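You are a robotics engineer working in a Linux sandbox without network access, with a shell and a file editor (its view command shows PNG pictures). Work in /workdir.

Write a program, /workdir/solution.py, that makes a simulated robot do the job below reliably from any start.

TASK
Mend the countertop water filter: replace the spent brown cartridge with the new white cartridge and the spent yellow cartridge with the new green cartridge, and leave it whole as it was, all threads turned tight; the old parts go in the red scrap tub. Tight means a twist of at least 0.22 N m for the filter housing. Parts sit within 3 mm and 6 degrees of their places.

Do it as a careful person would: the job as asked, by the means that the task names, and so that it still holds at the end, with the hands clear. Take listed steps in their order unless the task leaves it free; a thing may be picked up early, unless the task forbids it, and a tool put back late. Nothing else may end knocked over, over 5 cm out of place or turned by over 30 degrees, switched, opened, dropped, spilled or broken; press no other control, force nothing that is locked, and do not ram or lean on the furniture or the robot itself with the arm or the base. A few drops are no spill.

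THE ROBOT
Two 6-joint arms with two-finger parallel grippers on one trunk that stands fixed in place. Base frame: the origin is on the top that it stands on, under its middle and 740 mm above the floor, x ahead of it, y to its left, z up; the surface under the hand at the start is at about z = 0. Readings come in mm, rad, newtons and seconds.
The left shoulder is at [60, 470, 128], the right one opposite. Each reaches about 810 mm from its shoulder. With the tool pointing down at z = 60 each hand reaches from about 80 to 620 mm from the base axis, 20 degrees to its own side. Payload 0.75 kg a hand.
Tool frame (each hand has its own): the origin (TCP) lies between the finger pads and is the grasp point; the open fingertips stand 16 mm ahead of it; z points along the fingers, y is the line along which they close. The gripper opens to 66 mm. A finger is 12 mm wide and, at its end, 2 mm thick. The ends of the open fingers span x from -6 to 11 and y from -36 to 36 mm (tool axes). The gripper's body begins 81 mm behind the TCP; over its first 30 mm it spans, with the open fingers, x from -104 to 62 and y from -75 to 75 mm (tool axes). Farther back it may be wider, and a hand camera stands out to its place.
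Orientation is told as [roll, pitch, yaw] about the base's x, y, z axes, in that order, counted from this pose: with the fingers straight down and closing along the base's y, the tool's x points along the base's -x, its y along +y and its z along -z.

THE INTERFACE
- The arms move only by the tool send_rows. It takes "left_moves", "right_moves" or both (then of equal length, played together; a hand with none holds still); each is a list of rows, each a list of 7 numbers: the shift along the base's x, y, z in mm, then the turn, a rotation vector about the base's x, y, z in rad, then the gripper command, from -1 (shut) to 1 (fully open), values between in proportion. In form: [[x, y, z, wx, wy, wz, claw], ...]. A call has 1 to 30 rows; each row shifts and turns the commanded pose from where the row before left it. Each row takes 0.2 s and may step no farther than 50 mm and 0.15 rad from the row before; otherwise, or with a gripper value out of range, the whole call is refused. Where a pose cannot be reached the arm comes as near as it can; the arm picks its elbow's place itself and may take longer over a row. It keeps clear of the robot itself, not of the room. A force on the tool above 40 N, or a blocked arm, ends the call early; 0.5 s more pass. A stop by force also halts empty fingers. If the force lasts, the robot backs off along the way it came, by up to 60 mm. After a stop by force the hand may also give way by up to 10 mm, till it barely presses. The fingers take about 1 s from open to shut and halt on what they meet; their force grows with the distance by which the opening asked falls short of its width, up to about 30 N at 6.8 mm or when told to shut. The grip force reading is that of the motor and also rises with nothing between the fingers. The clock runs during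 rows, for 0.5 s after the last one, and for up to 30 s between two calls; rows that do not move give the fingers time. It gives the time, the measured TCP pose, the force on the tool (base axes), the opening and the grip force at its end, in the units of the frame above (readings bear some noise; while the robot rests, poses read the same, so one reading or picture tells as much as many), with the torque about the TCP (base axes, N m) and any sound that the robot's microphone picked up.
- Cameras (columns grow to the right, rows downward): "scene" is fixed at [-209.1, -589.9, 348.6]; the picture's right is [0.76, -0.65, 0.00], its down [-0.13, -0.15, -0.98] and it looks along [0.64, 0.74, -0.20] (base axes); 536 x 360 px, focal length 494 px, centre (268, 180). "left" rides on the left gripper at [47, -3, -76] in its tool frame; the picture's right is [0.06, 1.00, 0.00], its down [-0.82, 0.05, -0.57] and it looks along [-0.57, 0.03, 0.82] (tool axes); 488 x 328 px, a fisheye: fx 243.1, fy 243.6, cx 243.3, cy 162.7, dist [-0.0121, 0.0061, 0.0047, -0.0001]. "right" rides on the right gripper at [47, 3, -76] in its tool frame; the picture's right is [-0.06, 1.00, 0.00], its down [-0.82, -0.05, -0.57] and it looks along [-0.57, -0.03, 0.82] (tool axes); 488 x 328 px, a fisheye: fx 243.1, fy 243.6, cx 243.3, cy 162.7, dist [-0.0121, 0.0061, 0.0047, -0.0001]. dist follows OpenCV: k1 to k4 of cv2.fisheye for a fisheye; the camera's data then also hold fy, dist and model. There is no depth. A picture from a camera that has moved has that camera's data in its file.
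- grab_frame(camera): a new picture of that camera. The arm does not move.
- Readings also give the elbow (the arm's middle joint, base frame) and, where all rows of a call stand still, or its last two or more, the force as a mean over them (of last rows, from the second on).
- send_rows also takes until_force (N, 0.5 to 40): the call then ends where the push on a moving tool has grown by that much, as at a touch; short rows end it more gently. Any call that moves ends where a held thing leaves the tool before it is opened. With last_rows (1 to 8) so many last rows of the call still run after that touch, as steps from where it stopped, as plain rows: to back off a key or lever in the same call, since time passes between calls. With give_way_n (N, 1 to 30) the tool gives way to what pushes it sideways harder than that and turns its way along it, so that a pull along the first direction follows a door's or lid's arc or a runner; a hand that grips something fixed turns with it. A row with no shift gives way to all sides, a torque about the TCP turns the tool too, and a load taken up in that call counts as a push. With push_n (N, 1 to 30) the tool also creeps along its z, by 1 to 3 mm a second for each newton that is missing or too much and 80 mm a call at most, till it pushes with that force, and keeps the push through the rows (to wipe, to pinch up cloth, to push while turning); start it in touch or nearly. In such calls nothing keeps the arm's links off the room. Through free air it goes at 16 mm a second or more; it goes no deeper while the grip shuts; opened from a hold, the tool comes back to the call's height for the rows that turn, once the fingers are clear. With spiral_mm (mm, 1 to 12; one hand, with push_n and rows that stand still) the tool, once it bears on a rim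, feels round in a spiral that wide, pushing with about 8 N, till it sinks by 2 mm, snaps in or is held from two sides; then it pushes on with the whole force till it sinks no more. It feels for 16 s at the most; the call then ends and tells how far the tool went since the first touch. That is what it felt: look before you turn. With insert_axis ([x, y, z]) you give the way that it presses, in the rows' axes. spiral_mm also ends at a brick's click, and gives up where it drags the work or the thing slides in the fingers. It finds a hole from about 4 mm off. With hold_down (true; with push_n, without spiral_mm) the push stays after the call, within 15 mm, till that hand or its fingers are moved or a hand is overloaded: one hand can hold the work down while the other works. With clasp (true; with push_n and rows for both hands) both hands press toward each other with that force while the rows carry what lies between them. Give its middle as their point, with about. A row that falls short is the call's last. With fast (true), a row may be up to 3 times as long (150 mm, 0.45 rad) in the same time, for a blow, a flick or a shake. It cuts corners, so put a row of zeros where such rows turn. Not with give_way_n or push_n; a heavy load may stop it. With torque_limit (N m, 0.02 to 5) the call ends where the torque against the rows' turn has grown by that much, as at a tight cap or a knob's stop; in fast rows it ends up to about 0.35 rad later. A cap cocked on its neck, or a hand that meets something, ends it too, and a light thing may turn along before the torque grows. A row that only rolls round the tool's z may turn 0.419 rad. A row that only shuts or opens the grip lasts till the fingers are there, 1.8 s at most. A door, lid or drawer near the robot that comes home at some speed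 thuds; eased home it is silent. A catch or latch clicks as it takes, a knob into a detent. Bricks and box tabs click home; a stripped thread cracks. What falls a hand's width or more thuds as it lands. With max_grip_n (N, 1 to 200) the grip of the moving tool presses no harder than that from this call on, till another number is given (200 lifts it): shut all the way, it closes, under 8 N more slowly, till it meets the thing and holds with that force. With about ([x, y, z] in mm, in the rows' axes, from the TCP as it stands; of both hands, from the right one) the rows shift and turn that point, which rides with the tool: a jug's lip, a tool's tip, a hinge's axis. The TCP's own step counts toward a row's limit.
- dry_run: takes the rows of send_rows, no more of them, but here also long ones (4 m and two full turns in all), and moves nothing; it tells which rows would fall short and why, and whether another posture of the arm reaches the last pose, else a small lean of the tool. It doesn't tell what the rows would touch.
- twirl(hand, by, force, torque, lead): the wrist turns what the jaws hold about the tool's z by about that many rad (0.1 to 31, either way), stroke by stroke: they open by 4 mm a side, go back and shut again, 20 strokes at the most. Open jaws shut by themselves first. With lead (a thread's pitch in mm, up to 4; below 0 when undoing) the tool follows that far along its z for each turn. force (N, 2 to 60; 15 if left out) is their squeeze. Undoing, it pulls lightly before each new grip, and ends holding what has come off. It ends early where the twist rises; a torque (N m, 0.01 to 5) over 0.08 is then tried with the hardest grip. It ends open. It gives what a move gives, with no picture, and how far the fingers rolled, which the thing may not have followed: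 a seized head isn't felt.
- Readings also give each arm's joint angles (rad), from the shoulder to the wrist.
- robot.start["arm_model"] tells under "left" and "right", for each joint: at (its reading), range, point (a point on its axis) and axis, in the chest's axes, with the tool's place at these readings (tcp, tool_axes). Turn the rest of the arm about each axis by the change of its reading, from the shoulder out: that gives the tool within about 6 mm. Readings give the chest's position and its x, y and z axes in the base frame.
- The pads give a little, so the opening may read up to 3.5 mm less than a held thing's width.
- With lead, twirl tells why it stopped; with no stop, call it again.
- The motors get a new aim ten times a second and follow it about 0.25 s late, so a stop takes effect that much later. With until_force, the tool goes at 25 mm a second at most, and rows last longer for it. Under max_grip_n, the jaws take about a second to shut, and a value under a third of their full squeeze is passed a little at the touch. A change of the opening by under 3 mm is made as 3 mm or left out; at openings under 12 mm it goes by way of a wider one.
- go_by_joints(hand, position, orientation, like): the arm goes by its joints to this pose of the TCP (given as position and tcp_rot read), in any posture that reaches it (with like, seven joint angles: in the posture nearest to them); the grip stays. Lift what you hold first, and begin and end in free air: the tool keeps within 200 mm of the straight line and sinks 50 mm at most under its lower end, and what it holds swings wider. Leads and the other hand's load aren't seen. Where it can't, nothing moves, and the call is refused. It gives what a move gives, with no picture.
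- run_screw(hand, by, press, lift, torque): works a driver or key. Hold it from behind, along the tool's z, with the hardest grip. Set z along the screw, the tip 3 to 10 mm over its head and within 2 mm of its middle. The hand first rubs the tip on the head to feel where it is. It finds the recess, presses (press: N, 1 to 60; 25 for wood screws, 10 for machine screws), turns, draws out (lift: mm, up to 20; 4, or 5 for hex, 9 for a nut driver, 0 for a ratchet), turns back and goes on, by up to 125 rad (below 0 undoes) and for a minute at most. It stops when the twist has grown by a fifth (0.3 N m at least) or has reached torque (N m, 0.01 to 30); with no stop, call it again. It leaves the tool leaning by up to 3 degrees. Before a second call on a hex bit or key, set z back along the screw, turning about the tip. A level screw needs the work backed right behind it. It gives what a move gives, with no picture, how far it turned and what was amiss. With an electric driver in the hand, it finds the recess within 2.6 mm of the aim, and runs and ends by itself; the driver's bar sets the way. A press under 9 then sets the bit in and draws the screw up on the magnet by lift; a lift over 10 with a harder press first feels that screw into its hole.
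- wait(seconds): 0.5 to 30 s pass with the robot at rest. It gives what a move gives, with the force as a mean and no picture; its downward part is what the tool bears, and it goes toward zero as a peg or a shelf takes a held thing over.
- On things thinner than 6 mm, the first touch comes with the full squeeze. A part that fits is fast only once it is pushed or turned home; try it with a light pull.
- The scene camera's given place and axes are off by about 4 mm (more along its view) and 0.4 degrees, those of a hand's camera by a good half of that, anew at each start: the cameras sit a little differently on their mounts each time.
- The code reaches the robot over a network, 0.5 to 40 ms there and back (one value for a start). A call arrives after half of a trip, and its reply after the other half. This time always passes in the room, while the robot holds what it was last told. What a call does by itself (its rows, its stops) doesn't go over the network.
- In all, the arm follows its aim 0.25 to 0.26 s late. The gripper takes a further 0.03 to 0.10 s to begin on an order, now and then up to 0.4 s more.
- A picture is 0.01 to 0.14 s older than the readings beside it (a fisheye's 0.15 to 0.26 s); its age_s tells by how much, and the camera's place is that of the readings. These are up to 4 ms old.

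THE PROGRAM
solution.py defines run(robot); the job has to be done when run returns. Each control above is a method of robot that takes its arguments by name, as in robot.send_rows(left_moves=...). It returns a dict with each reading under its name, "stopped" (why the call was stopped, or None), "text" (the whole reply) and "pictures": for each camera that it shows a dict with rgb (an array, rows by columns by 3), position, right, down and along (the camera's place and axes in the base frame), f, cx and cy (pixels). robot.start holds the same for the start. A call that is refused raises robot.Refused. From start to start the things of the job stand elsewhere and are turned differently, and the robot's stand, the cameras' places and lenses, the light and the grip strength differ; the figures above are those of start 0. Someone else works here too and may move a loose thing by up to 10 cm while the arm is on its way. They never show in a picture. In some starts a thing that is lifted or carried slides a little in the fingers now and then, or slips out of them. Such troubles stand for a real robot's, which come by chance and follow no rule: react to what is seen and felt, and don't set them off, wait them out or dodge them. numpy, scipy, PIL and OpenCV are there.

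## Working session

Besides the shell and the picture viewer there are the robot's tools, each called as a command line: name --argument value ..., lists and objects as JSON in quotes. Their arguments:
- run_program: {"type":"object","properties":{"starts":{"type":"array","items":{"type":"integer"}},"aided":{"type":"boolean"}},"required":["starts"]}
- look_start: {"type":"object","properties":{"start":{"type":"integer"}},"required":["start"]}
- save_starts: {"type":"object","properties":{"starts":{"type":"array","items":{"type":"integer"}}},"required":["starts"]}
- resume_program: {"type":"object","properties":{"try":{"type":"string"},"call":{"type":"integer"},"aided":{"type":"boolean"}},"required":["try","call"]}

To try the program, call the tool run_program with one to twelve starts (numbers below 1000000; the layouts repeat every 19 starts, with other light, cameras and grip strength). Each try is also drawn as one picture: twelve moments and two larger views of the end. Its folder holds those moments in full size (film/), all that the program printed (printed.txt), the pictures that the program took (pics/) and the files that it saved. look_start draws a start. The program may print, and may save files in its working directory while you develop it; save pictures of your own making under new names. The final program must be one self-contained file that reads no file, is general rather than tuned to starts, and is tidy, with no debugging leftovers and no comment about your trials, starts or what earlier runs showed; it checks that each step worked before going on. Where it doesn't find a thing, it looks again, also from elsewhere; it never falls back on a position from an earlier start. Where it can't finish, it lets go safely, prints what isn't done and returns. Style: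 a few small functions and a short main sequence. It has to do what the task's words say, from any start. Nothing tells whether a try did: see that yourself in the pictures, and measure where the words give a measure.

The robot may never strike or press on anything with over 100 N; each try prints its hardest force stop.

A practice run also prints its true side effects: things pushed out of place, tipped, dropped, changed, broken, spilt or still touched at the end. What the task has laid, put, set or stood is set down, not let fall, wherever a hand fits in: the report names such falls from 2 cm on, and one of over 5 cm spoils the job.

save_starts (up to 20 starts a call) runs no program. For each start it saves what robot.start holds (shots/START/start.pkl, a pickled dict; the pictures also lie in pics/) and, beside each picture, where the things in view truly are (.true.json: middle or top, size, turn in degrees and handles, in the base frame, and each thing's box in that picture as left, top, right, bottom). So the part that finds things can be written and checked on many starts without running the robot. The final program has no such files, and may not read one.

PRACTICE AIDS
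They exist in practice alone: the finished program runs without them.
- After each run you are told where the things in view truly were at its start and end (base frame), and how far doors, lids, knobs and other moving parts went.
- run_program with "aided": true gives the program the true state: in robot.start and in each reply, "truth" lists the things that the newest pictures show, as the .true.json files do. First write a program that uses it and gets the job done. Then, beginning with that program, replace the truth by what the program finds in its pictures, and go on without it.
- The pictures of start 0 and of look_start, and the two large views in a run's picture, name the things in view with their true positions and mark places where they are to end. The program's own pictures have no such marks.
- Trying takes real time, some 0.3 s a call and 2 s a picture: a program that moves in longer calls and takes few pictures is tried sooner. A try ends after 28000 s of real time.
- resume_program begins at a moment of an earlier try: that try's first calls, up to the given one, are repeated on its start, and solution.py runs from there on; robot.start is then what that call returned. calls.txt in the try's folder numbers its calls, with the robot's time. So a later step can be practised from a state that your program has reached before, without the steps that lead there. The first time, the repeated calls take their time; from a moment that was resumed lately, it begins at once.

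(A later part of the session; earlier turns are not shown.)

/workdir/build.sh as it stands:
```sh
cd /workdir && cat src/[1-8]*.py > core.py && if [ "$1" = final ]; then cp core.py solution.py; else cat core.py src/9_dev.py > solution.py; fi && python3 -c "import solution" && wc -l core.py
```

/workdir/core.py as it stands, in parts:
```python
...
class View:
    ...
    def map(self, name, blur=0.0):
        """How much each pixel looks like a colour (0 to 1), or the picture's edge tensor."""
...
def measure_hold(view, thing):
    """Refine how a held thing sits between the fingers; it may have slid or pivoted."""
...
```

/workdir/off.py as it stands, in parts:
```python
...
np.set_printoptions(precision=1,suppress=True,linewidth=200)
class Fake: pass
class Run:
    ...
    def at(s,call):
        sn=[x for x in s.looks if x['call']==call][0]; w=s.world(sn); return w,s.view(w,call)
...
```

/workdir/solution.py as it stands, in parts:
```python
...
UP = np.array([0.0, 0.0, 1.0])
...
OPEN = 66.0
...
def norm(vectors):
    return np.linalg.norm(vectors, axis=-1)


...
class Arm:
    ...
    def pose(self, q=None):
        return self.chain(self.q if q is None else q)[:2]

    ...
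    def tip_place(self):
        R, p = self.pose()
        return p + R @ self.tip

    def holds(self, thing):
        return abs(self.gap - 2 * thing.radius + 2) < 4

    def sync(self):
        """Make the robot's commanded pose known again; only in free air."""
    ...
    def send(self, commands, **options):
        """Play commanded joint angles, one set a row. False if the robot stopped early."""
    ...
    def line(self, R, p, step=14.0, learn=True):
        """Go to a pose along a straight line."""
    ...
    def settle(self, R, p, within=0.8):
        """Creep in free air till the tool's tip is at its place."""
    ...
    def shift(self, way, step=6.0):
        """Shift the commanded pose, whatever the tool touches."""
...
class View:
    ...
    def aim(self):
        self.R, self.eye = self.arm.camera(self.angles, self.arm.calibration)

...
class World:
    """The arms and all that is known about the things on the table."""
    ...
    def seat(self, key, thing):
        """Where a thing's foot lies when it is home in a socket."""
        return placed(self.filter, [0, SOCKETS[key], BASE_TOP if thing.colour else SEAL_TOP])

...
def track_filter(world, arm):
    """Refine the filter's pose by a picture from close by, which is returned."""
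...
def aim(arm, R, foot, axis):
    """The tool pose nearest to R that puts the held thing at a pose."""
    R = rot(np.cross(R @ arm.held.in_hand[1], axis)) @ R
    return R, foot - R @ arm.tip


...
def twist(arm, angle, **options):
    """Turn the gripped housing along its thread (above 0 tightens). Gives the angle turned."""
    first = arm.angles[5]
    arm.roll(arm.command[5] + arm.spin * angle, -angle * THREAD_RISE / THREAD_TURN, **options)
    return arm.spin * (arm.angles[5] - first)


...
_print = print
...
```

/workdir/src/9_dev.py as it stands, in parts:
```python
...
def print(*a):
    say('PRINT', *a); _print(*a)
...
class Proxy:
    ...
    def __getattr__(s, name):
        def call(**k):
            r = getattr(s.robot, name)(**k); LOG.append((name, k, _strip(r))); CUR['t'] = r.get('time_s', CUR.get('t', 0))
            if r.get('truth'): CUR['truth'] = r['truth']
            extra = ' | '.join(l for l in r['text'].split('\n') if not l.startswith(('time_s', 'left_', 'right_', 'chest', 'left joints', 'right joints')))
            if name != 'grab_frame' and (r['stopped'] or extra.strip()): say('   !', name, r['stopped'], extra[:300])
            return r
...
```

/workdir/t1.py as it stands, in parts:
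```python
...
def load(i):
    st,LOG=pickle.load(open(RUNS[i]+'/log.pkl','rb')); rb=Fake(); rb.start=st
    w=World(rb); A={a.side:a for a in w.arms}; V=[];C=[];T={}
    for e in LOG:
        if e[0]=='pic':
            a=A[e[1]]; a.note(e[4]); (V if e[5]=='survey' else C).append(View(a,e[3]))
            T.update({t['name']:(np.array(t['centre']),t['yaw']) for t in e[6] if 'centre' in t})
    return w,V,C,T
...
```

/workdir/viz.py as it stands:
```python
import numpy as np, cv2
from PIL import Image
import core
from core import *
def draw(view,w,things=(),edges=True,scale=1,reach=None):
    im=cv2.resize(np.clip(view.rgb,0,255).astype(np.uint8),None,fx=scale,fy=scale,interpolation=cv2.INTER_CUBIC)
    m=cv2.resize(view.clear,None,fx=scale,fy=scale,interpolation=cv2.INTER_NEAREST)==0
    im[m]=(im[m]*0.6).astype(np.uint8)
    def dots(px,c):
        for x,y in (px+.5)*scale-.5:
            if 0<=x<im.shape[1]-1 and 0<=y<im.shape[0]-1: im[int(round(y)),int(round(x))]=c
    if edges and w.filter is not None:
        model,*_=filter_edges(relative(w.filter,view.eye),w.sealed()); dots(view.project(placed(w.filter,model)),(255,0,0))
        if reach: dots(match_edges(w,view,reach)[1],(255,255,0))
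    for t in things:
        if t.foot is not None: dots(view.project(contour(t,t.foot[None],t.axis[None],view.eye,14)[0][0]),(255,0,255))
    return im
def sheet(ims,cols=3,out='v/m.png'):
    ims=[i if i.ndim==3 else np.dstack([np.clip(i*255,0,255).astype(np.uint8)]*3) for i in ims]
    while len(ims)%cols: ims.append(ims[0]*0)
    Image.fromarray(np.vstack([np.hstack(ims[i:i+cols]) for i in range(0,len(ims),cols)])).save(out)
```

```bash
cd /workdir && grep -B32 -A12 -m1 "take its thread" runs/014_start6/trace.txt | grep -v ' grip ' | cut -c1-190; echo; grep -B32 -A4 -m1 "take its thread" runs/014_start3/trace.txt | grep -v ' grip ' | cut -c1-190
```

```text
[196 t=299]     hold housing of the brown cartridge 0.71 [-0.4  0.3 95.8] -0.6 gap 52.6 est [254.6 113.4 198.8] tilt 0.8 err [ 4.6 -2.6  1.8] truetilt 0
[196 t=299]     align 1 True filter [255.5  28.1] -1.0 fit 214/0.96 err [ 5.5 -1.9]
[197 t=300]        line l 1 p [254.8 112.3 239.7] tip z 143.8 miss [-1.4 -0.6  1. ] 0.3 F [3.9, -8.9, 0.7] T [0.08, 0.09, 0.13] j6 1.01 gap 52.6 
[197 t=300]        settle l 1 p [254.8 112.3 239.7] tip z 143.8 miss [-1.4 -0.6  1. ] 0.3 F [3.9, -8.9, 0.7] T [0.08, 0.09, 0.13] j6 1.01 gap 52.6 
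[198 t=302]        line l 1 p [257.  111.9 160.5] tip z 64.7 miss [ 1.7 -0.7 -2.3] 0.2 F [0.5, -1.2, 3.8] T [0.07, 0.09, 0.05] j6 1.01 gap 52.6 
[200 t=304]     hold housing of the brown cartridge 0.89 [ 0.1  0.2 95.4] -0.8 gap 52.6 est [258.5 112.3 120.7] tilt 0.1 err [ 3.5 -2.7  1.7] truetilt 1
[200 t=304]     align 1 True filter [254.5  28.2] -1.1 fit 136/0.93 err [ 4.5 -1.8]
[202 t=306]        line l 1 p [256.7 112.4 161.3] tip z 65.9 miss [ 2.1 -1.1  1.2] 0.3 F [6.1, -10.7, 1.3] T [0.08, 0.09, 0.05] j6 1.01 gap 52.6 
[205 t=308]        settle l 5 p [254.8 113.  161.4] tip z 66.0 miss [-0.4 -0.8  1.3] 0.5 F [5.6, -10.0, 0.3] T [0.1, 0.13, -0.02] j6 1.01 gap 52.6 
[206 t=310]        line l 1 p [256.4 111.7 152.4] tip z 57.0 miss [ 1.7 -2.4  3. ] 0.7 F [1.4, -0.2, 4.0] T [0.07, 0.11, -0.11] j6 1.01 gap 52.6 
[209 t=313]        lower l 3 p [258.7 110.3 150.2] tip z 54.9  F [2.9, -3.1, 16.3] T [0.54, 0.28, -0.04] j6 1.01 gap 52.8 3.9065285985003158
[212 t=317]        roll l 1 p [260.6 107.1 153. ] tip z 153.0  F [3.3, -7.1, 0.9] T [0.08, 0.09, -0.1] j6 2.84 gap 65.6 True
[214 t=322]        roll l 1 p [257.8 106.2 154.1] tip z 154.1  F [-2.5, 1.8, 0.8] T [0.04, -0.03, 0.11] j6 -2.84 gap 52.2 True
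[216 t=327]        roll l 1 p [259.7 106.  153. ] tip z 153.0  F [2.7, -4.4, 2.5] T [0.03, 0.11, -0.06] j6 2.85 gap 66.0 True
[218 t=332]        roll l 1 p [258.1 105.5 151.9] tip z 151.9  F [2.4, -6.5, 5.2] T [0.13, 0.13, 0.18] j6 -2.83 gap 53.2 True
[220 t=337]        roll l 1 p [259.3 106.8 151.3] tip z 151.3  F [-3.0, 3.9, -1.0] T [-0.04, -0.15, -0.1] j6 2.84 gap 66.0 True
[222 t=344]        roll l 1 p [256.3 105.5 149.9] tip z 149.9  F [-2.1, -0.4, 6.0] T [0.22, 0.35, 0.17] j6 -2.83 gap 52.2 True
[224 t=349]        roll l 1 p [259.7 107.7 147.7] tip z 147.7  F [-2.2, 3.8, 0.4] T [-0.12, 0.02, -0.12] j6 2.85 gap 66.0 True
[226 t=351]        roll l 1 p [256.2 105.1 148.9] tip z 148.9  F [-1.7, -2.1, 4.8] T [-0.14, 0.47, 0.28] j6 2.08 gap 53.2 True
[229 t=365]        roll l 3 p [257.9 106.8 147.4] tip z 147.4  F [-1.0, -0.7, 1.9] T [0.02, 0.08, 0.15] j6 -2.84 gap 53.2 True
[231 t=370]        roll l 1 p [259.9 106.4 147.2] tip z 147.2  F [-0.2, 0.7, 1.3] T [0.05, 0.05, -0.1] j6 2.84 gap 66.0 True
[235 t=391]        roll l 3 p [257.3 107.5 147.1] tip z 147.1  F [-0.6, -0.6, 3.0] T [0.31, 0.3, 0.15] j6 -2.85 gap 52.2 True
[235 t=391] PRINT Mishap: the housing of the brown cartridge doesn't take its thread
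[235 t=391] >> recover 
[235 t=391] >> let_go left
[238 t=395]        line l 1 p [256.6 106.9 214.5] tip z 214.5 miss [ 1.6 -3.   5.5] 1.0 F [1.0, 0.3, -5.8] T [-0.12, 0.0, -0.03] j6 -2.85 gap 66.0 
[238 t=395] >> close_housing left brown
[238 t=395] >> unscrew left housing of the brown cartridge
[238 t=395]     choose left 24 19 room 45
[240 t=403]        swing l 2 p [258.7 113.2 226.5] tip z 226.5  F [-4.3, 7.8, -3.9] T [0.06, 0.0, -0.08] j6 -0.31 gap 66.0 
[242 t=404]     align 1 True filter [254.8  28.4] -1.1 fit 168/0.89 err [ 4.8 -1.6]
[243 t=406]        line l 1 p [258.2 111.5 187.1] tip z 187.1 miss [ 1.9 -1.9  5.6] 0.6 F [4.6, -8.0, 3.1] T [0.09, 0.02, 0.03] j6 -0.29 gap 66.0 
[244 t=406]        line l 1 p [256.6 113.7 179.9] tip z 179.9 miss [ 0.2  0.3 -1.6] 0.1 F [6.7, -10.6, 3.1] T [0.13, -0.02, 0.05] j6 -0.29 gap 66.0 
[244 t=406]        settle l 1 p [256.6 113.7 179.9] tip z 179.9 miss [ 0.2  0.3 -1.6] 0.1 F [6.7, -10.6, 3.1] T [0.13, -0.02, 0.05] j6 -0.29 gap 66.0 

[212 t=318]    ! send_rows None head pan, tilt: [-0.297, 0.979]
[212 t=318]        roll l 1 p [303.6  14.4 144.7] tip z 144.7  F [-3.9, 5.2, 0.1] T [-0.04, 0.06, 0.15] j6 -2.84 gap 53.0 True
[213 t=320]    ! send_rows None head pan, tilt: [-0.297, 0.979]
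[214 t=323]    ! send_rows None head pan, tilt: [-0.297, 0.979]
[214 t=323]        roll l 1 p [306.5  15.2 144.1] tip z 144.1  F [-0.7, 0.5, -1.7] T [-0.12, 0.0, -0.08] j6 2.84 gap 66.0 True
[215 t=324]    ! send_rows None head pan, tilt: [-0.297, 0.979]
[216 t=331]    ! send_rows None head pan, tilt: [-0.297, 0.979]
[216 t=331]        roll l 1 p [301.9  14.3 143.7] tip z 143.7  F [-3.9, 3.5, -0.3] T [0.17, 0.16, 0.15] j6 -2.84 gap 52.2 True
[217 t=332]    ! send_rows None head pan, tilt: [-0.297, 0.979]
[218 t=336]    ! send_rows None head pan, tilt: [-0.297, 0.979]
[218 t=336]        roll l 1 p [306.8  15.8 142. ] tip z 142.0  F [-0.3, 0.7, -0.6] T [-0.03, 0.02, -0.12] j6 2.84 gap 66.0 True
[219 t=337]    ! send_rows None head pan, tilt: [-0.297, 0.979]
[220 t=338]    ! send_rows None head pan, tilt: [-0.297, 0.979]
[220 t=338]        roll l 1 p [304.7  14.4 142. ] tip z 142.0  F [2.1, -5.9, 1.6] T [0.08, 0.1, 0.12] j6 2.07 gap 53.5 True
[221 t=344]    ! send_rows None head pan, tilt: [-0.297, 0.979]
[222 t=351]    ! send_rows None head pan, tilt: [-0.297, 0.979]
[223 t=352]    ! send_rows None head pan, tilt: [-0.297, 0.979]
[223 t=352]        roll l 3 p [304.1  13.8 142.2] tip z 142.2  F [-3.0, 1.1, -0.3] T [0.0, 0.08, 0.17] j6 -2.84 gap 53.0 True
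[224 t=353]    ! send_rows None head pan, tilt: [-0.297, 0.979]
[225 t=356]    ! send_rows None head pan, tilt: [-0.297, 0.979]
[225 t=356]        roll l 1 p [308.1  14.9 141.6] tip z 141.6  F [4.6, -9.5, 3.6] T [0.13, 0.02, -0.08] j6 2.83 gap 66.0 True
[226 t=358]    ! send_rows None head pan, tilt: [-0.297, 0.979]
[227 t=367]    ! send_rows None head pan, tilt: [-0.297, 0.979]
[228 t=374]    ! send_rows None head pan, tilt: [-0.297, 0.979]
[229 t=377]    ! send_rows None head pan, tilt: [-0.297, 0.979]
[229 t=377]        roll l 3 p [304.1  13.7 141. ] tip z 141.0  F [3.3, -9.4, 4.1] T [0.13, 0.0, 0.21] j6 -2.84 gap 52.2 True
[229 t=377] PRINT Mishap: the housing of the brown cartridge doesn't take its thread
[229 t=377] >> recover 
[229 t=377] >> let_go left
[230 t=378]    ! send_rows None head pan, tilt: [-0.297, 0.979]
[231 t=379]    ! send_rows None head pan, tilt: [-0.297, 0.979]
```

```bash
cd /workdir && sed -i "s/'left joints', 'right joints')/'left joints', 'right joints', 'head pan', 'stops so far')/" src/9_dev.py && for d in runs/014*; do sed -i '/None head pan/d; /None stops so far/d' $d/trace.txt; done; sed -n '/^\[244 /,/^\[335 /p' runs/014_start6/trace.txt | grep -v 'choose\|swing\|slab' | sed 's/housing of the brown cartridge/H/; s/tip z [0-9.]* //' | cut -c1-150 | head -75
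```

```text
[244 t=406]        line l 1 p [256.6 113.7 179.9] miss [ 0.2  0.3 -1.6] 0.1 F [6.7, -10.6, 3.1] T [0.13, -0.02, 0.05] j6 -0.29 gap 66.0 
[244 t=406]        settle l 1 p [256.6 113.7 179.9] miss [ 0.2  0.3 -1.6] 0.1 F [6.7, -10.6, 3.1] T [0.13, -0.02, 0.05] j6 -0.29 gap 66.0 
[245 t=408]        line l 1 p [255.7 114.4 146. ] miss [-0.7  1.   2.5] 0.1 F [2.0, -0.5, 3.6] T [0.04, 0.12, -0.06] j6 -0.29 gap 66.0 
[247 t=410]        settle l 2 p [256.6 112.7 142.5] miss [ 0.3 -0.7 -1. ] 0.4 F [0.6, -0.3, 2.9] T [-0.15, 0.0, 0.05] j6 -0.29 gap 66.0 
[248 t=412]        roll l 1 p [255.5 112.6 140.6]  F [2.5, -3.5, 1.9] T [0.0, 0.05, 0.12] j6 -2.84 gap 66.0 True
[249 t=413]        grip l 1 p [254.9 112.7 140.6]  F [2.2, -2.4, 1.8] T [-0.07, 0.28, -0.04] j6 -2.85 gap 53.2 
[250 t=416]    ! send_rows stopped in row 9 (left hand): the held thing left the tool; the commanded pose is now the measured one stopped in row 9 (le
[250 t=416]        roll l 1 p [261.7 112.2 142.5]  F [0.5, 0.7, -1.7] T [0.2, 0.05, 0.1] j6 0.21 gap 0.0 False
[250 t=416] PRINT Mishap: the H doesn't turn freely
[250 t=416] >> recover 
[250 t=416] >> let_go left
[252 t=418]        grip l 1 p [261.7 112.2 142.5]  F [2.7, -3.3, -2.5] T [-0.1, -0.01, 0.01] j6 0.21 gap 20.0 
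[253 t=420]        line l 1 p [260.1 111.8 206.9] miss [-0.7 -0.8  2.5] 0.3 F [0.0, -0.6, -5.5] T [-0.14, -0.02, 0.08] j6 0.21 gap 20.0 
[253 t=420] >> close_housing left brown
[253 t=420] >> unscrew left H
[254 t=422]        grip l 1 p [261.1 110.9 208.1]  F [2.8, -2.8, -1.8] T [0.08, 0.12, -0.07] j6 0.21 gap 65.6 
[258 t=426]     align 1 False filter [251.9  21. ] -1.1 fit 19/0.14 err [ 15.9 -38. ]
[258 t=426] >> search filter
[260 t=431]        roll l 1 p [238.   65.1 246.3]  F [-0.4, 2.5, -0.4] T [0.08, 0.03, -0.07] j6 2.61 gap 65.6 True
[263 t=434]        roll l 1 p [237.8  65.5 246.3]  F [-3.3, 9.8, -4.3] T [-0.14, 0.02, 0.11] j6 1.58 gap 65.6 True
[266 t=436]        roll l 1 p [236.7  65.  246.3]  F [-2.8, 5.5, -2.6] T [-0.1, -0.09, 0.06] j6 0.53 gap 65.6 True
[269 t=438]        roll l 1 p [236.9  65.3 245.7]  F [-3.5, 8.0, -3.2] T [0.04, 0.0, 0.11] j6 -0.51 gap 65.6 True
[272 t=440]        roll l 1 p [237.3  65.5 245.7]  F [-3.1, 5.5, -2.2] T [0.03, 0.05, 0.09] j6 -1.56 gap 65.6 True
[275 t=442]        roll l 1 p [237.3  65.3 245.4]  F [-4.1, 10.1, -5.6] T [-0.07, -0.1, 0.06] j6 -2.61 gap 65.6 True
[277 t=443]     align 6 True filter [242.1  58.3] 6.6 fit 397/0.97 err [ 6.1 -0.7]
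[277 t=443]     align 6 True filter [241.9  57.4] 6.6 fit 864/0.91 err [ 5.9 -1.6]
[277 t=443] PRINT Mishap: the filter isn't where it was
[277 t=443] >> recover 
[277 t=443] >> close_housing left brown
[277 t=443] >> unscrew left H
[281 t=453]     align 1 True filter [241.8  57.8] 6.7 fit 148/0.80 err [ 5.8 -1.2]
[282 t=454]        line l 1 p [232.1 142.8 181.5] miss [0.2 0.6 0. ] 0.3 F [1.6, -2.5, 3.3] T [0.1, 0.11, -0.1] j6 -0.28 gap 65.6 
[282 t=454]        settle l 0 p [232.1 142.8 181.5] miss [0.2 0.6 0. ] 0.3 F [1.6, -2.5, 3.3] T [0.1, 0.11, -0.1] j6 -0.28 gap 65.6 
[283 t=456]        line l 1 p [232.6 141.9 145.8] miss [ 0.7 -0.4  2.3] 0.4 F [1.0, -0.3, 4.4] T [0.06, 0.11, -0.1] j6 -0.27 gap 65.6 
[283 t=456]        settle l 0 p [232.6 141.9 145.8] miss [ 0.7 -0.4  2.3] 0.4 F [1.0, -0.3, 4.4] T [0.06, 0.11, -0.1] j6 -0.27 gap 65.6 
[284 t=457]        roll l 1 p [231.5 142.2 145. ]  F [-2.4, 2.3, 1.7] T [-0.08, -0.09, 0.05] j6 -2.84 gap 65.6 True
[285 t=459]        grip l 1 p [230.6 141.5 144.9]  F [-4.4, 5.6, 0.7] T [-0.32, -0.06, 0.12] j6 -2.85 gap 53.2 
[286 t=463]        roll l 1 p [230.9 138.6 144.6]  F [-1.2, 0.6, -0.7] T [0.02, 0.12, -0.63] j6 2.83 gap 52.8 True
[286 t=463] PRINT Mishap: the H doesn't turn freely
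[286 t=463] >> recover 
[286 t=463] >> let_go left
[288 t=465]        grip l 1 p [229.8 139.2 144.6]  F [-3.9, 4.3, -2.6] T [-0.07, -0.06, 0.05] j6 2.82 gap 65.6 
[289 t=467]        line l 1 p [228.4 141.7 204.5] miss [-2.3  2.8 -2.2] 0.8 F [-1.0, 0.4, -5.6] T [-0.13, -0.01, -0.01] j6 2.82 gap 65.6 
[289 t=467] >> close_housing left brown
[289 t=467] >> unscrew left H
[293 t=478]     align 1 True filter [241.   58.7] 7.0 fit 155/0.81 err [ 5.  -1.3]
[294 t=479]        line l 1 p [232.4 143.1 182. ] miss [1.7 0.  0.5] 0.1 F [-0.8, -1.6, 4.5] T [0.11, -0.01, 0.1] j6 -0.28 gap 65.6 
[296 t=481]        line l 1 p [229.8 142.3 180.3] miss [-0.9 -0.7 -1.2] 0.3 F [-0.1, 2.2, 1.2] T [0.12, 0.07, 0.0] j6 -0.29 gap 65.6 
[296 t=481]        settle l 2 p [229.8 142.3 180.3] miss [-0.9 -0.7 -1.2] 0.3 F [-0.1, 2.2, 1.2] T [0.12, 0.07, 0.0] j6 -0.29 gap 65.6 
[297 t=482]        line l 1 p [230.4 141.2 144.3] miss [-0.3 -1.9  0.8] 0.4 F [0.7, -1.8, 4.0] T [0.05, 0.1, -0.02] j6 -0.29 gap 65.6 
[298 t=483]        settle l 1 p [230.8 142.9 142.3] miss [ 0.1 -0.2 -1.2] 0.2 F [0.9, -2.7, 2.1] T [0.03, 0.06, 0.1] j6 -0.29 gap 65.6 
[299 t=485]        roll l 1 p [231.6 143.5 140.5]  F [-1.9, 1.3, 1.0] T [0.02, -0.03, 0.1] j6 -2.84 gap 65.6 True
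[300 t=487]        grip l 1 p [231.  143.7 140.5]  F [-1.5, 3.5, 0.2] T [-0.21, -0.05, 0.0] j6 -2.85 gap 52.4 
[301 t=490]        roll l 1 p [229.9 142.7 143.1]  F [-1.3, 1.0, -1.4] T [-0.29, -0.2, -0.09] j6 2.84 gap 52.2 True
[302 t=492]        grip l 1 p [229.9 143.4 143.1]  F [-1.4, 1.5, 0.8] T [0.07, -0.06, 0.09] j6 2.85 gap 66.0 
[303 t=495]        roll l 1 p [230.4 143.2 143.1]  F [-2.6, 3.4, -0.5] T [0.01, -0.01, 0.07] j6 -2.85 gap 66.0 True
[304 t=497]        grip l 1 p [229.2 141.9 143.1]  F [-1.1, -1.2, 2.9] T [0.03, 0.15, 0.15] j6 -2.85 gap 52.2 
[305 t=501]    ! send_rows stopped in row 15 (left hand): the held thing left the tool; the commanded pose is now the measured one stopped in row 15 (
[305 t=501]        roll l 1 p [224.1 135.3 144.9]  F [-0.3, 0.5, -1.0] T [-0.05, -0.06, 0.07] j6 2.38 gap 0.0 False
[305 t=501] PRINT Mishap: the H doesn't turn freely
[305 t=501] >> recover 
[305 t=501] >> let_go left
[307 t=503]        grip l 1 p [225.4 134.9 147.3]  F [1.2, -0.6, -3.4] T [0.06, 0.09, -0.08] j6 2.38 gap 20.0 
[308 t=505]        line l 1 p [226.  132.7 213.6] miss [ 1.6 -3.5  6.7] 1.0 F [-0.4, 0.4, -5.9] T [-0.13, -0.02, -0.06] j6 2.38 gap 20.0 
[308 t=505] >> close_housing left brown
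[308 t=505] >> unscrew left H
[309 t=507]        grip l 1 p [225.8 132.7 215.4]  F [-2.7, 1.6, -4.7] T [-0.12, 0.01, 0.1] j6 2.38 gap 65.6 
[314 t=517]     align 1 False filter [249.6  59.6] 6.9 fit 70/0.35 err [  9.6 -32.4]
[314 t=517] >> search filter
[316 t=522]        roll l 1 p [224.   96.9 243.9]  F [-4.3, 11.1, -6.1] T [-0.1, -0.02, -0.1] j6 2.60 gap 65.6 True
[319 t=524]        roll l 1 p [223.6  96.8 244.5]  F [-3.9, 6.8, -3.9] T [0.06, -0.01, 0.11] j6 1.58 gap 65.6 True
[322 t=527]        roll l 1 p [223.9  96.1 244.5]  F [-2.0, 6.2, -1.9] T [0.03, -0.09, 0.1] j6 0.53 gap 65.6 True
[325 t=529]        roll l 1 p [224.1  95.7 244.5]  F [-3.6, 11.9, -6.3] T [-0.07, 0.01, 0.09] j6 -0.51 gap 65.6 True
[328 t=531]        roll l 1 p [224.6  94.6 243.7]  F [1.2, -0.1, 1.0] T [0.09, 0.01, 0.09] j6 -1.56 gap 65.6 True
[331 t=533]        roll l 1 p [224.   94.8 243.7]  F [-1.3, 3.1, -1.7] T [0.09, 0.09, 0.08] j6 -2.61 gap 65.6 True
```

```bash
cd /workdir && cat > t7.py <<'EOF'
from off import *
r=Run(sys.argv[1]); ims=[]
for c in map(int,sys.argv[2:]):
    w,v=r.at(c); held=[a.held for a in w.arms if a.held]
    if v.arm.held: measure_hold(v,v.arm.held)
    im=draw(v,w,held,scale=1.3); cv2.putText(im,str(c),(5,20),0,0.7,(255,255,0),2); ims.append(im)
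    print(c,[(t['name'][:8],t['centre'],t['tilt']) for t in v.truth if 'centre' in t and ('housing' in t['name'] or 'white' in t['name']) ])
sheet(ims,2)
EOF
python3 t7.py 014_start6 196 200 242 255
```

```text
Traceback (most recent call last):
  File "/workdir/t7.py", line 4, in <module>
    w,v=r.at(c); held=[a.held for a in w.arms if a.held]
        ~~~~^^^
  File "/workdir/off.py", line 25, in at
    sn=[x for x in s.looks if x['call']==call][0]; w=s.world(sn); return w,s.view(w,call)
                                                     ~~~~~~~^^^^
  File "/workdir/off.py", line 12, in world
    rb=Fake(); rb.start=s.start; w=World(rb)
                                   ~~~~~^^^^
  File "/workdir/core.py", line 715, in __init__
    self.mishaps = Trouble, robot.Refused
                            ^^^^^^^^^^^^^
AttributeError: 'Fake' object has no attribute 'Refused'
```

```bash
cd /workdir && sed -i 's/^class Fake: pass/class Fake: Refused=KeyError/' off.py && python3 t7.py 014_start6 200 242 258 281 | cut -c1-250; python3 - <<'EOF'
import pickle,numpy as np
st,LOG,SNAP=pickle.load(open('/workdir/runs/014_start6/log.pkl','rb'))
for i in list(range(204,253)):
    n,k,r=LOG[i]
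    T=[t for t in r.get('truth') or [] if t['name']=='filter housing' and t['centre'][1]>80]
    print(i+1,n[:4],r.get('left_position'),r.get('left_finger_gap'),[(t['centre'],t['tilt'],t['yaw']) for t in T])
EOF
```

```text
200 [('white ca', [251.0, 115.0, 86.0], 0), ('filter h', [255.0, 115.0, 119.0], 1), ('filter h', [250.0, 30.0, 98.0], 0), ('filter h', [250.0, -55.0, 98.0], 0)]
242 [('white ca', [251.0, 114.0, 86.0], 1), ('filter h', [255.0, 107.0, 110.0], 1), ('filter h', [250.0, 30.0, 98.0], 0), ('filter h', [250.0, -55.0, 98.0], 0)]
258 [('white ca', [225.0, 143.0, 86.0], 0), ('filter h', [225.0, 143.0, 107.0], 0), ('filter h', [236.0, 59.0, 98.0], 0), ('filter h', [247.0, -25.0, 98.0], 0)]
281 [('white ca', [225.0, 143.0, 86.0], 0), ('filter h', [225.0, 143.0, 107.0], 0), ('filter h', [236.0, 59.0, 98.0], 0), ('filter h', [247.0, -25.0, 98.0], 0)]
205 send [258.3, 124.0, 159.6] 52.6 [([252.0, 115.0, 120.0], 1, 28.0)]
206 send [259.7, 122.6, 150.4] 52.6 [([254.0, 113.0, 111.0], 2, 28.0)]
207 send [260.7, 122.7, 149.7] 52.4 [([254.0, 114.0, 111.0], 1, 28.0)]
208 send [261.5, 122.3, 149.0] 52.6 [([255.0, 113.0, 110.0], 0, 28.0)]
209 send [262.1, 121.3, 148.2] 52.8 [([255.0, 113.0, 110.0], 0, 28.0)]
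210 send [263.0, 119.8, 150.5] 52.8 [([256.0, 111.0, 112.0], 0, 28.0)]
211 send [263.6, 118.9, 150.3] 65.6 [([257.0, 110.0, 110.0], 1, 29.0)]
212 send [264.4, 118.2, 150.8] 65.6 [([257.0, 110.0, 110.0], 1, 29.0)]
213 send [264.7, 118.2, 150.8] 52.4 [([255.0, 110.0, 110.0], 2, 29.0)]
214 send [261.5, 117.3, 151.3] 52.2 [([253.0, 108.0, 111.0], 1, 61.0)]
215 send [263.1, 116.9, 151.1] 66.0 [([254.0, 107.0, 110.0], 1, 61.0)]
216 send [263.7, 117.2, 150.8] 66.0 [([254.0, 107.0, 110.0], 1, 61.0)]
217 send [263.5, 117.2, 150.7] 53.2 [([255.0, 108.0, 110.0], 1, 62.0)]
218 send [261.6, 116.6, 149.9] 53.2 [([254.0, 107.0, 110.0], 0, 94.0)]
219 send [262.3, 116.8, 149.3] 66.0 [([254.0, 107.0, 110.0], 0, 94.0)]
220 send [262.9, 118.0, 148.8] 66.0 [([254.0, 107.0, 110.0], 0, 94.0)]
221 send [263.3, 118.3, 148.8] 52.4 [([255.0, 108.0, 110.0], 1, 95.0)]
222 send [260.1, 117.0, 148.0] 52.2 [([253.0, 107.0, 110.0], 0, 128.0)]
223 send [262.6, 117.4, 147.8] 66.0 [([253.0, 107.0, 110.0], 0, 128.0)]
224 send [263.2, 118.8, 145.6] 66.0 [([253.0, 107.0, 110.0], 0, 128.0)]
225 send [263.3, 118.5, 145.5] 53.2 [([255.0, 108.0, 110.0], 1, 130.0)]
226 send [259.6, 116.1, 146.4] 53.2 [([251.0, 106.0, 111.0], 2, 85.0)]
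227 send [260.6, 116.2, 146.8] 53.2 [([253.0, 109.0, 111.0], 3, -52.0)]
228 send [261.8, 118.3, 146.0] 53.2 [([254.0, 108.0, 111.0], 1, 172.0)]
229 send [262.3, 118.1, 145.1] 53.2 [([255.0, 108.0, 110.0], 1, 163.0)]
230 send [262.8, 118.4, 145.1] 66.0 [([254.0, 108.0, 110.0], 0, 163.0)]
231 send [263.4, 118.1, 144.8] 66.0 [([254.0, 108.0, 110.0], 0, 163.0)]
232 send [263.3, 118.3, 144.7] 52.4 [([255.0, 108.0, 110.0], 1, 164.0)]
233 send [260.8, 116.6, 145.9] 52.4 [([252.0, 108.0, 111.0], 2, 27.0)]
234 send [258.7, 118.7, 145.5] 52.2 [([252.0, 109.0, 111.0], 3, -110.0)]
235 send [261.1, 118.6, 144.9] 52.2 [([254.0, 109.0, 111.0], 1, -164.0)]
236 send [261.6, 118.7, 147.8] 52.2 [([254.0, 109.0, 113.0], 1, -164.0)]
237 send [262.4, 117.8, 149.1] 66.0 [([255.0, 107.0, 110.0], 1, -164.0)]
238 send [260.6, 117.9, 212.2] 66.0 [([255.0, 107.0, 110.0], 1, -164.0)]
239 send [263.2, 123.5, 224.2] 66.0 [([255.0, 107.0, 110.0], 1, -164.0)]
240 send [262.5, 124.4, 224.2] 66.0 [([255.0, 107.0, 110.0], 1, -164.0)]
241 wait [262.6, 124.3, 224.3] 66.0 [([255.0, 107.0, 110.0], 1, -164.0)]
242 grab None None [([255.0, 107.0, 110.0], 1, -164.0)]
243 send [262.5, 122.6, 185.3] 66.0 [([255.0, 107.0, 110.0], 1, -164.0)]
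244 send [260.4, 124.5, 178.6] 66.0 [([255.0, 107.0, 110.0], 1, -164.0)]
245 send [259.1, 125.5, 144.3] 66.0 [([255.0, 107.0, 110.0], 1, -164.0)]
246 send [259.5, 123.7, 140.6] 66.0 [([255.0, 107.0, 110.0], 1, -164.0)]
247 send [259.6, 124.0, 140.5] 66.0 [([255.0, 107.0, 110.0], 1, -164.0)]
248 send [259.2, 123.9, 138.9] 66.0 [([250.0, 115.0, 107.0], 0, -176.0)]
249 send [258.5, 124.1, 138.8] 53.2 [([250.0, 115.0, 107.0], 0, -176.0)]
250 send [265.2, 123.3, 140.6] 0.0 [([225.0, 143.0, 107.0], 0, -173.0)]
251 send [265.3, 123.2, 140.5] 0.0 [([225.0, 143.0, 107.0], 0, -173.0)]
252 send [265.2, 123.2, 140.8] 20.0 [([225.0, 143.0, 107.0], 0, -173.0)]
253 send [264.0, 122.7, 204.6] 20.0 [([225.0, 143.0, 107.0], 0, -173.0)]
```

View /workdir/v/m.png

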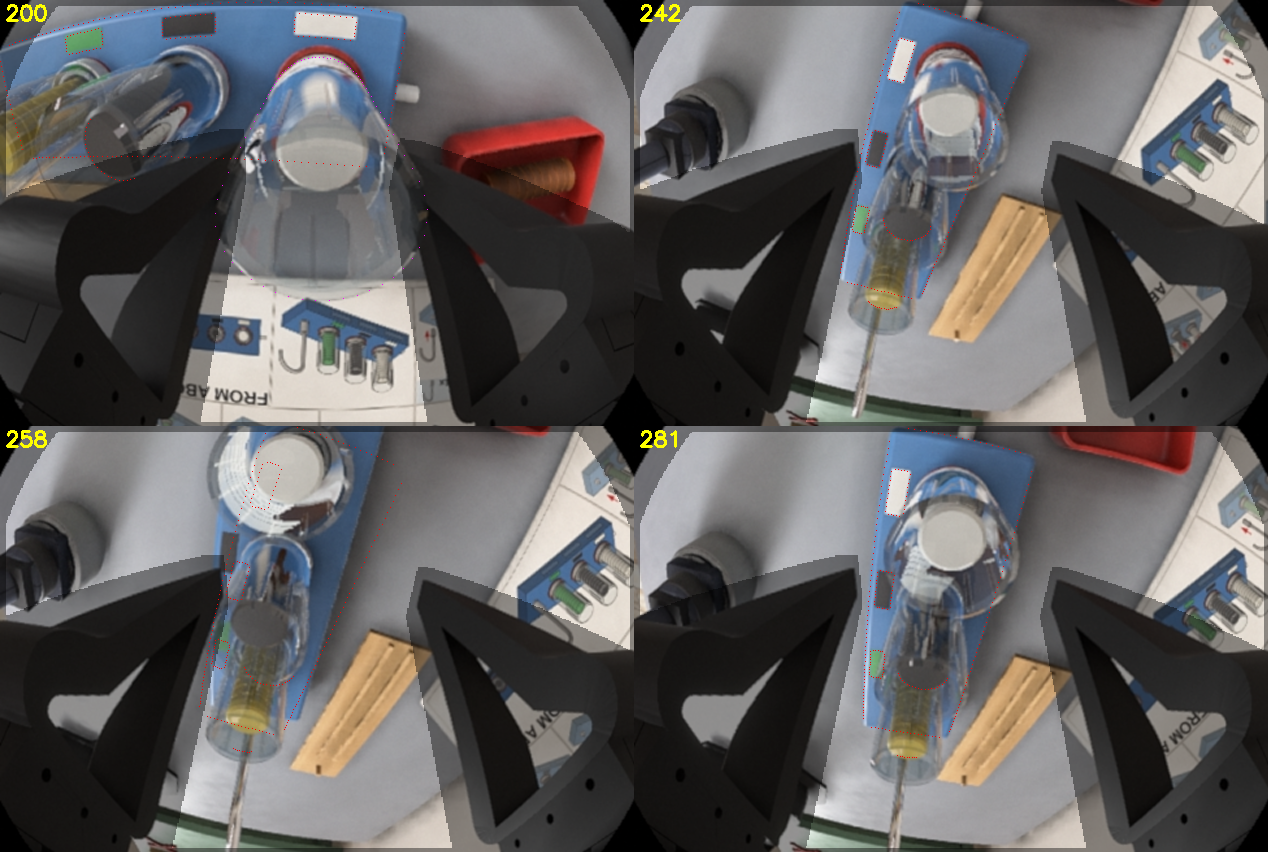

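```bash
cd /workdir && cat > hs.py <<'EOF'
import pickle,numpy as np,sys,glob
st,LOG,SNAP=pickle.load(open(glob.glob(f'/workdir/runs/{sys.argv[1]}*')[0]+'/log.pkl','rb'))
side=sys.argv[2]; y=float(sys.argv[3])
for i in range(int(sys.argv[4])-1,int(sys.argv[5])):
    n,k,r=LOG[i]
    if n in('wait','grab_frame'): continue
    T=[t for t in r.get('truth') or [] if t['name']=='filter housing' and 'centre' in t]
    t=min(T,key=lambda t:abs(t['centre'][1]-y)) if T else None
    print(i+1,len(k.get(side+'_moves',[])),*r[side+'_position'],'g',r[side+'_finger_gap'],'j6 %.2f'%r[side+'_joint angles'][6],'Fz',r[side+'_force'][2],'Tz',r[side+'_ft_torque'][2],'|',*(t['centre']+[t['tilt'],t['yaw']] if t else []))
EOF
python3 hs.py 014_start6 left 140 284 306; echo; python3 hs.py 014_start6 left 140 338 378 | grep -v ' g 6[56]'; echo; python3 hs.py 014_start3 left 15 198 262 | grep -v ' g 6[56]'
```

```text
284 7 235.2 153.2 143.7 g 65.6 j6 -2.84 Fz 1.7 Tz 0.05 | 225.0 143.0 107.0 0 -173.0
285 2 233.9 152.7 143.3 g 53.2 j6 -2.85 Fz 0.7 Tz 0.12 | 225.0 143.0 107.0 0 -173.0
286 16 234.3 149.6 142.9 g 52.8 j6 2.83 Fz -0.7 Tz -0.63 | 224.0 144.0 107.0 0 -167.0
287 2 234.1 149.9 142.9 g 52.8 j6 2.82 Fz -0.3 Tz 0.12 | 224.0 144.0 107.0 0 -167.0
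288 2 233.4 150.3 143.0 g 65.6 j6 2.82 Fz -2.6 Tz 0.05 | 224.0 144.0 107.0 0 -167.0
289 7 232.4 152.9 202.8 g 65.6 j6 2.82 Fz -5.6 Tz -0.01 | 224.0 144.0 107.0 0 -167.0
290 30 236.6 152.0 207.2 g 65.6 j6 0.44 Fz -3.0 Tz 0.12 | 224.0 144.0 107.0 0 -167.0
291 12 236.3 153.7 204.0 g 65.6 j6 -0.27 Fz -0.4 Tz 0.1 | 224.0 144.0 107.0 0 -167.0
294 4 236.2 153.8 180.4 g 65.6 j6 -0.28 Fz 4.5 Tz 0.1 | 224.0 144.0 107.0 0 -167.0
295 2 233.2 156.0 179.2 g 65.6 j6 -0.29 Fz 0.0 Tz 0.08 | 224.0 144.0 107.0 0 -167.0
296 2 233.8 153.6 178.3 g 65.6 j6 -0.29 Fz 1.2 Tz 0.0 | 224.0 144.0 107.0 0 -167.0
297 5 234.6 152.6 142.2 g 65.6 j6 -0.29 Fz 4.0 Tz -0.02 | 224.0 144.0 107.0 0 -167.0
298 2 234.6 154.0 140.0 g 65.6 j6 -0.29 Fz 2.1 Tz 0.1 | 224.0 144.0 107.0 0 -167.0
299 7 235.2 155.2 138.9 g 65.6 j6 -2.84 Fz 1.0 Tz 0.1 | 224.0 144.0 107.0 0 -167.0
300 2 234.7 155.3 138.8 g 52.4 j6 -2.85 Fz 0.2 Tz 0.0 | 225.0 146.0 108.0 2 -166.0
301 16 233.8 154.0 141.2 g 52.2 j6 2.84 Fz -1.4 Tz -0.09 | 223.0 145.0 110.0 2 160.0
302 2 233.7 154.7 141.2 g 66.0 j6 2.85 Fz 0.8 Tz 0.09 | 224.0 144.0 107.0 0 173.0
303 16 234.5 154.7 141.2 g 66.0 j6 -2.85 Fz -0.5 Tz 0.07 | 224.0 144.0 107.0 0 173.0
304 2 233.2 153.1 141.0 g 52.2 j6 -2.85 Fz 2.9 Tz 0.15 | 224.0 144.0 107.0 0 173.0
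305 16 227.8 146.6 143.0 g 0.0 j6 2.38 Fz -1.0 Tz 0.07 | 230.0 177.0 107.0 0 156.0
306 2 228.8 145.7 144.1 g 0.0 j6 2.38 Fz -6.4 Tz -0.07 | 230.0 177.0 107.0 0 156.0

343 2 238.4 186.0 141.1 g 52.4 j6 -2.85 Fz 1.1 Tz -0.14 | 230.0 177.0 107.0 0 156.0
344 16 239.2 186.3 141.5 g 52.4 j6 2.84 Fz -0.7 Tz -0.14 | 230.0 177.0 108.0 0 122.0
347 2 240.4 187.5 141.5 g 53.2 j6 -2.85 Fz 4.4 Tz 0.06 | 230.0 178.0 107.0 2 123.0
348 16 240.5 186.1 141.5 g 53.2 j6 2.84 Fz -0.4 Tz -0.07 | 231.0 178.0 108.0 1 89.0
351 2 239.4 187.4 141.6 g 52.4 j6 -2.85 Fz 0.0 Tz -0.04 | 231.0 178.0 107.0 1 89.0
352 16 240.4 186.2 141.7 g 52.4 j6 2.83 Fz -0.4 Tz -0.08 | 231.0 177.0 107.0 1 54.0
355 2 239.9 187.5 141.8 g 53.2 j6 -2.85 Fz 1.1 Tz 0.0 | 231.0 178.0 107.0 1 54.0
356 16 240.4 186.3 142.0 g 53.2 j6 2.83 Fz 0.1 Tz -0.12 | 231.0 177.0 107.0 1 20.0
357 13 241.1 185.6 230.4 g 53.2 j6 2.84 Fz -6.0 Tz -0.06 | 231.0 176.0 196.0 1 21.0
360 26 241.7 185.5 236.0 g 53.2 j6 0.97 Fz -3.2 Tz 0.1 | 232.0 177.0 202.0 1 -87.0
363 2 241.4 186.0 236.4 g 53.2 j6 0.97 Fz -3.5 Tz 0.01 | 232.0 177.0 202.0 1 -87.0
364 11 240.7 184.7 156.9 g 53.2 j6 0.98 Fz 3.3 Tz -0.08 | 231.0 176.0 123.0 1 -87.0
367 2 239.5 186.5 156.0 g 53.2 j6 0.98 Fz 1.4 Tz 0.01 | 230.0 178.0 122.0 1 -87.0
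368 2 240.0 185.9 155.8 g 53.2 j6 0.98 Fz 1.3 Tz 0.0 | 231.0 178.0 121.0 1 -87.0
369 2 240.9 185.4 155.1 g 53.2 j6 0.98 Fz 0.5 Tz 0.02 | 232.0 177.0 121.0 1 -87.0
370 4 241.3 185.8 145.2 g 53.2 j6 0.99 Fz 5.2 Tz -0.12 | 232.0 177.0 111.0 2 -87.0
371 3 242.8 185.6 144.5 g 53.2 j6 0.99 Fz 11.2 Tz -0.08 | 234.0 177.0 110.0 0 -87.0
372 3 246.2 185.6 143.3 g 53.2 j6 0.99 Fz 14.7 Tz -0.03 | 236.0 177.0 109.0 2 -87.0
373 3 249.0 185.3 141.8 g 53.2 j6 0.99 Fz 18.1 Tz -0.07 | 238.0 176.0 108.0 5 -88.0
374 2 248.0 185.4 141.6 g 53.2 j6 0.99 Fz -2.6 Tz 0.01 | 237.0 177.0 109.0 5 -88.0
377 2 247.3 193.4 140.4 g 0.0 j6 2.84 Fz -0.7 Tz -0.04 | 250.0 145.0 107.0 0 -93.0
378 2 246.1 192.8 142.8 g 0.0 j6 2.85 Fz -5.4 Tz -0.13 | 250.0 145.0 107.0 0 -93.0

198 2 300.8 20.0 153.4 g 52.2 j6 1.13 Fz 2.1 Tz -0.16 | 300.0 18.0 112.0 1 35.0
199 2 301.1 19.6 158.6 g 52.2 j6 1.13 Fz -2.0 Tz -0.11 | 300.0 17.0 118.0 0 35.0
200 2 303.6 18.7 160.8 g 52.2 j6 1.13 Fz -3.7 Tz -0.08 | 303.0 16.0 120.0 1 35.0
201 4 303.8 18.2 153.4 g 52.2 j6 1.13 Fz 2.4 Tz -0.07 | 304.0 15.0 112.0 1 35.0
202 3 304.7 18.8 151.1 g 52.2 j6 1.13 Fz 9.5 Tz -0.12 | 304.0 16.0 110.0 1 35.0
203 3 307.6 19.0 150.3 g 52.2 j6 1.13 Fz 8.5 Tz -0.05 | 306.0 16.0 109.0 2 35.0
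204 2 307.6 20.1 150.5 g 52.2 j6 1.13 Fz -0.3 Tz -0.01 | 306.0 17.0 109.0 2 36.0
207 2 308.1 19.1 150.5 g 53.2 j6 2.84 Fz 0.6 Tz -0.11 | 303.0 15.0 100.0 4 40.0
208 16 303.7 17.3 149.8 g 52.2 j6 -2.85 Fz 0.4 Tz 0.15 | 301.0 14.0 98.0 1 75.0
211 2 304.5 18.0 146.2 g 53.2 j6 2.84 Fz -0.1 Tz -0.01 | 302.0 15.0 98.0 1 75.0
212 16 304.3 18.0 146.6 g 53.0 j6 -2.84 Fz 0.1 Tz 0.15 | 302.0 15.0 99.0 1 109.0
215 2 306.2 18.3 146.2 g 52.5 j6 2.85 Fz 6.0 Tz -0.1 | 303.0 16.0 99.0 2 110.0
216 16 302.5 17.9 145.4 g 52.2 j6 -2.84 Fz -0.3 Tz 0.15 | 300.0 15.0 99.0 1 144.0
219 2 305.0 18.9 144.0 g 53.5 j6 2.85 Fz 0.7 Tz -0.12 | 302.0 15.0 99.0 1 143.0
220 3 304.8 17.8 143.9 g 53.5 j6 2.07 Fz 1.6 Tz 0.12 | 301.0 14.0 99.0 1 98.0
221 30 299.1 16.3 144.7 g 53.5 j6 -0.31 Fz 1.2 Tz 0.19 | 298.0 15.0 99.0 3 -39.0
222 30 303.9 17.3 143.7 g 53.0 j6 -2.68 Fz 2.8 Tz 0.13 | 302.0 14.0 99.0 1 -174.0
223 2 304.1 17.4 143.7 g 53.0 j6 -2.84 Fz -0.3 Tz 0.17 | 302.0 14.0 99.0 1 177.0
226 2 305.3 17.8 143.0 g 52.5 j6 2.84 Fz -0.5 Tz 0.0 | 302.0 16.0 99.0 1 177.0
227 30 302.2 16.3 143.4 g 52.5 j6 0.48 Fz -1.1 Tz 0.18 | 300.0 14.0 99.0 2 41.0
228 30 301.7 18.4 143.7 g 52.2 j6 -1.89 Fz 0.4 Tz 0.14 | 299.0 15.0 99.0 2 -95.0
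229 12 304.6 17.3 142.7 g 52.2 j6 -2.84 Fz 4.1 Tz 0.21 | 301.0 15.0 98.0 0 -148.0
230 2 303.9 17.5 145.2 g 52.2 j6 -2.84 Fz -5.1 Tz -0.15 | 301.0 15.0 101.0 1 -148.0
245 2 302.0 17.1 143.5 g 52.2 j6 -2.84 Fz 0.6 Tz 0.11 | 300.0 15.0 99.0 1 -148.0
246 16 302.0 16.7 146.6 g 52.2 j6 2.83 Fz 1.8 Tz -0.13 | 300.0 14.0 102.0 1 177.0
249 2 301.4 16.5 149.2 g 53.0 j6 -2.84 Fz 4.5 Tz 0.09 | 299.0 14.0 98.0 1 177.0
250 16 301.9 16.8 150.0 g 53.0 j6 2.84 Fz 1.0 Tz -0.14 | 300.0 14.0 99.0 1 143.0
253 2 301.2 16.4 150.9 g 52.2 j6 -2.85 Fz -0.1 Tz 0.13 | 299.0 14.0 98.0 1 143.0
254 16 301.5 17.0 151.6 g 52.2 j6 2.84 Fz 0.0 Tz -0.09 | 299.0 14.0 99.0 1 109.0
257 2 301.5 17.3 152.3 g 53.0 j6 -2.85 Fz 4.6 Tz 0.05 | 299.0 15.0 98.0 1 109.0
258 16 301.6 17.8 152.3 g 53.0 j6 2.83 Fz -4.4 Tz -0.1 | 300.0 15.0 99.0 1 75.0
259 13 301.5 19.2 251.2 g 53.0 j6 2.84 Fz -8.1 Tz -0.12 | 299.0 15.0 199.0 2 75.0
262 2 302.4 17.3 249.1 g 53.0 j6 2.85 Fz 8.6 Tz -0.13 | 300.0 12.0 197.0 4 75.0
```

```bash
cd /workdir && mkdir -p exp && cat > exp/base.py <<'EOF'

def restore(robot, folder, call):
    st, L, SN = pickle.load(open('/workdir/runs/' + folder + '/log.pkl', 'rb'))
    now = robot.start; robot.start = st; w = World(robot); robot.start = now
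    snap = [x for x in SN if x['call'] <= call][-1]
    w.filter, w.tub, w.back = snap['filter'], snap['tub'], snap['back']
    every = (*w.housings.values(), *w.cartridges.values())
    for t in every: t.foot, t.axis, t.socket, t.in_hand, t.lost, t.rise = snap['things'][t.name]
    last = [x[2] for x in L[:call] if 'left_position' in x[2]][-1]
    for a, c, h in zip(w.arms, snap['cal'], snap['held']):
        a.calibration = c.copy(); a.held = h and [t for t in every if t.name == h][0]
        a.note(last); a.command = a.angles.copy(); a.opening = 0.0 if h else min(OPEN, round(a.gap))
    return w
def tru(name, near):
    c = [t for t in CUR.get('truth', []) if name in t['name'] and 'centre' in t]
    if not c: return None
    t = min(c, key=lambda t: norm(np.array(t['centre'][:2]) - near[:2])); return t['centre'], t['tilt'], t['yaw']
def note(tag, arm, name='housing'):
    r = arm.reply; s = arm.side
    _print(tag, 'tip', arm.tip_place, 'F', r[s + '_force'], 'Tz', arm.torque, 'g', arm.gap, 'j6 %.2f' % arm.angles[5], tru(name, arm.pose()[1]), (r['stopped'] or '')[:60])
EOF
cat > exp/e1.py <<'EOF'
def _run(robot):
    w = restore(robot, '014_start6', 200); arm = w.arms[0]; H = arm.held
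    arm.sync(); R = arm.pose()[0]
    def over(z, d=(0, 0)): return aim(arm, R, w.seat('brown', H) * [1, 1, 0] + [d[0], d[1], z], UP)
    for d in [(3, -3), (-4, 0), (0, 4), (0, 0), (4, 3)]:
        arm.sync(); arm.line(*over(72)); track_filter(w, arm); arm.line(*over(62, d)); arm.settle(*over(arm.tip_place[2], d), 0.5)
        note(f'--- {d}', arm); t0 = CUR['t']
        r = robot.send_rows(left_moves=[[0, 0, 0, 0, 0, 0, -1]] * 2, push_n=8, spiral_mm=6)
        arm.note(r); arm.command = arm.angles.copy(); arm.synced = False
        _print('   %.0f s' % (CUR['t'] - t0), ' | '.join(l for l in r['text'].split('\n') if not l.startswith(('time_s', 'left_', 'right_', 'chest')))[:400]); note('spiral', arm)
        arm.send([arm.command] * 2); note('still', arm)
        twist(arm, 1.0, torque_limit=0.25); note('in', arm)
        twist(arm, -1.6, torque_limit=0.25); note('out', arm)
        arm.shift(UP * 8); note('up', arm)
        arm.shift(UP * 10); note('up', arm)
        if not arm.holds(H) or tru('housing', arm.pose()[1])[0][2] < 112: break
EOF
cat > bx.sh <<'EOF'
cd /workdir && sh build.sh >/dev/null && cat exp/base.py exp/$1.py >> solution.py && python3 -c "import solution" && echo built $1
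EOF
sh bx.sh e1
```

```text
built e1
```

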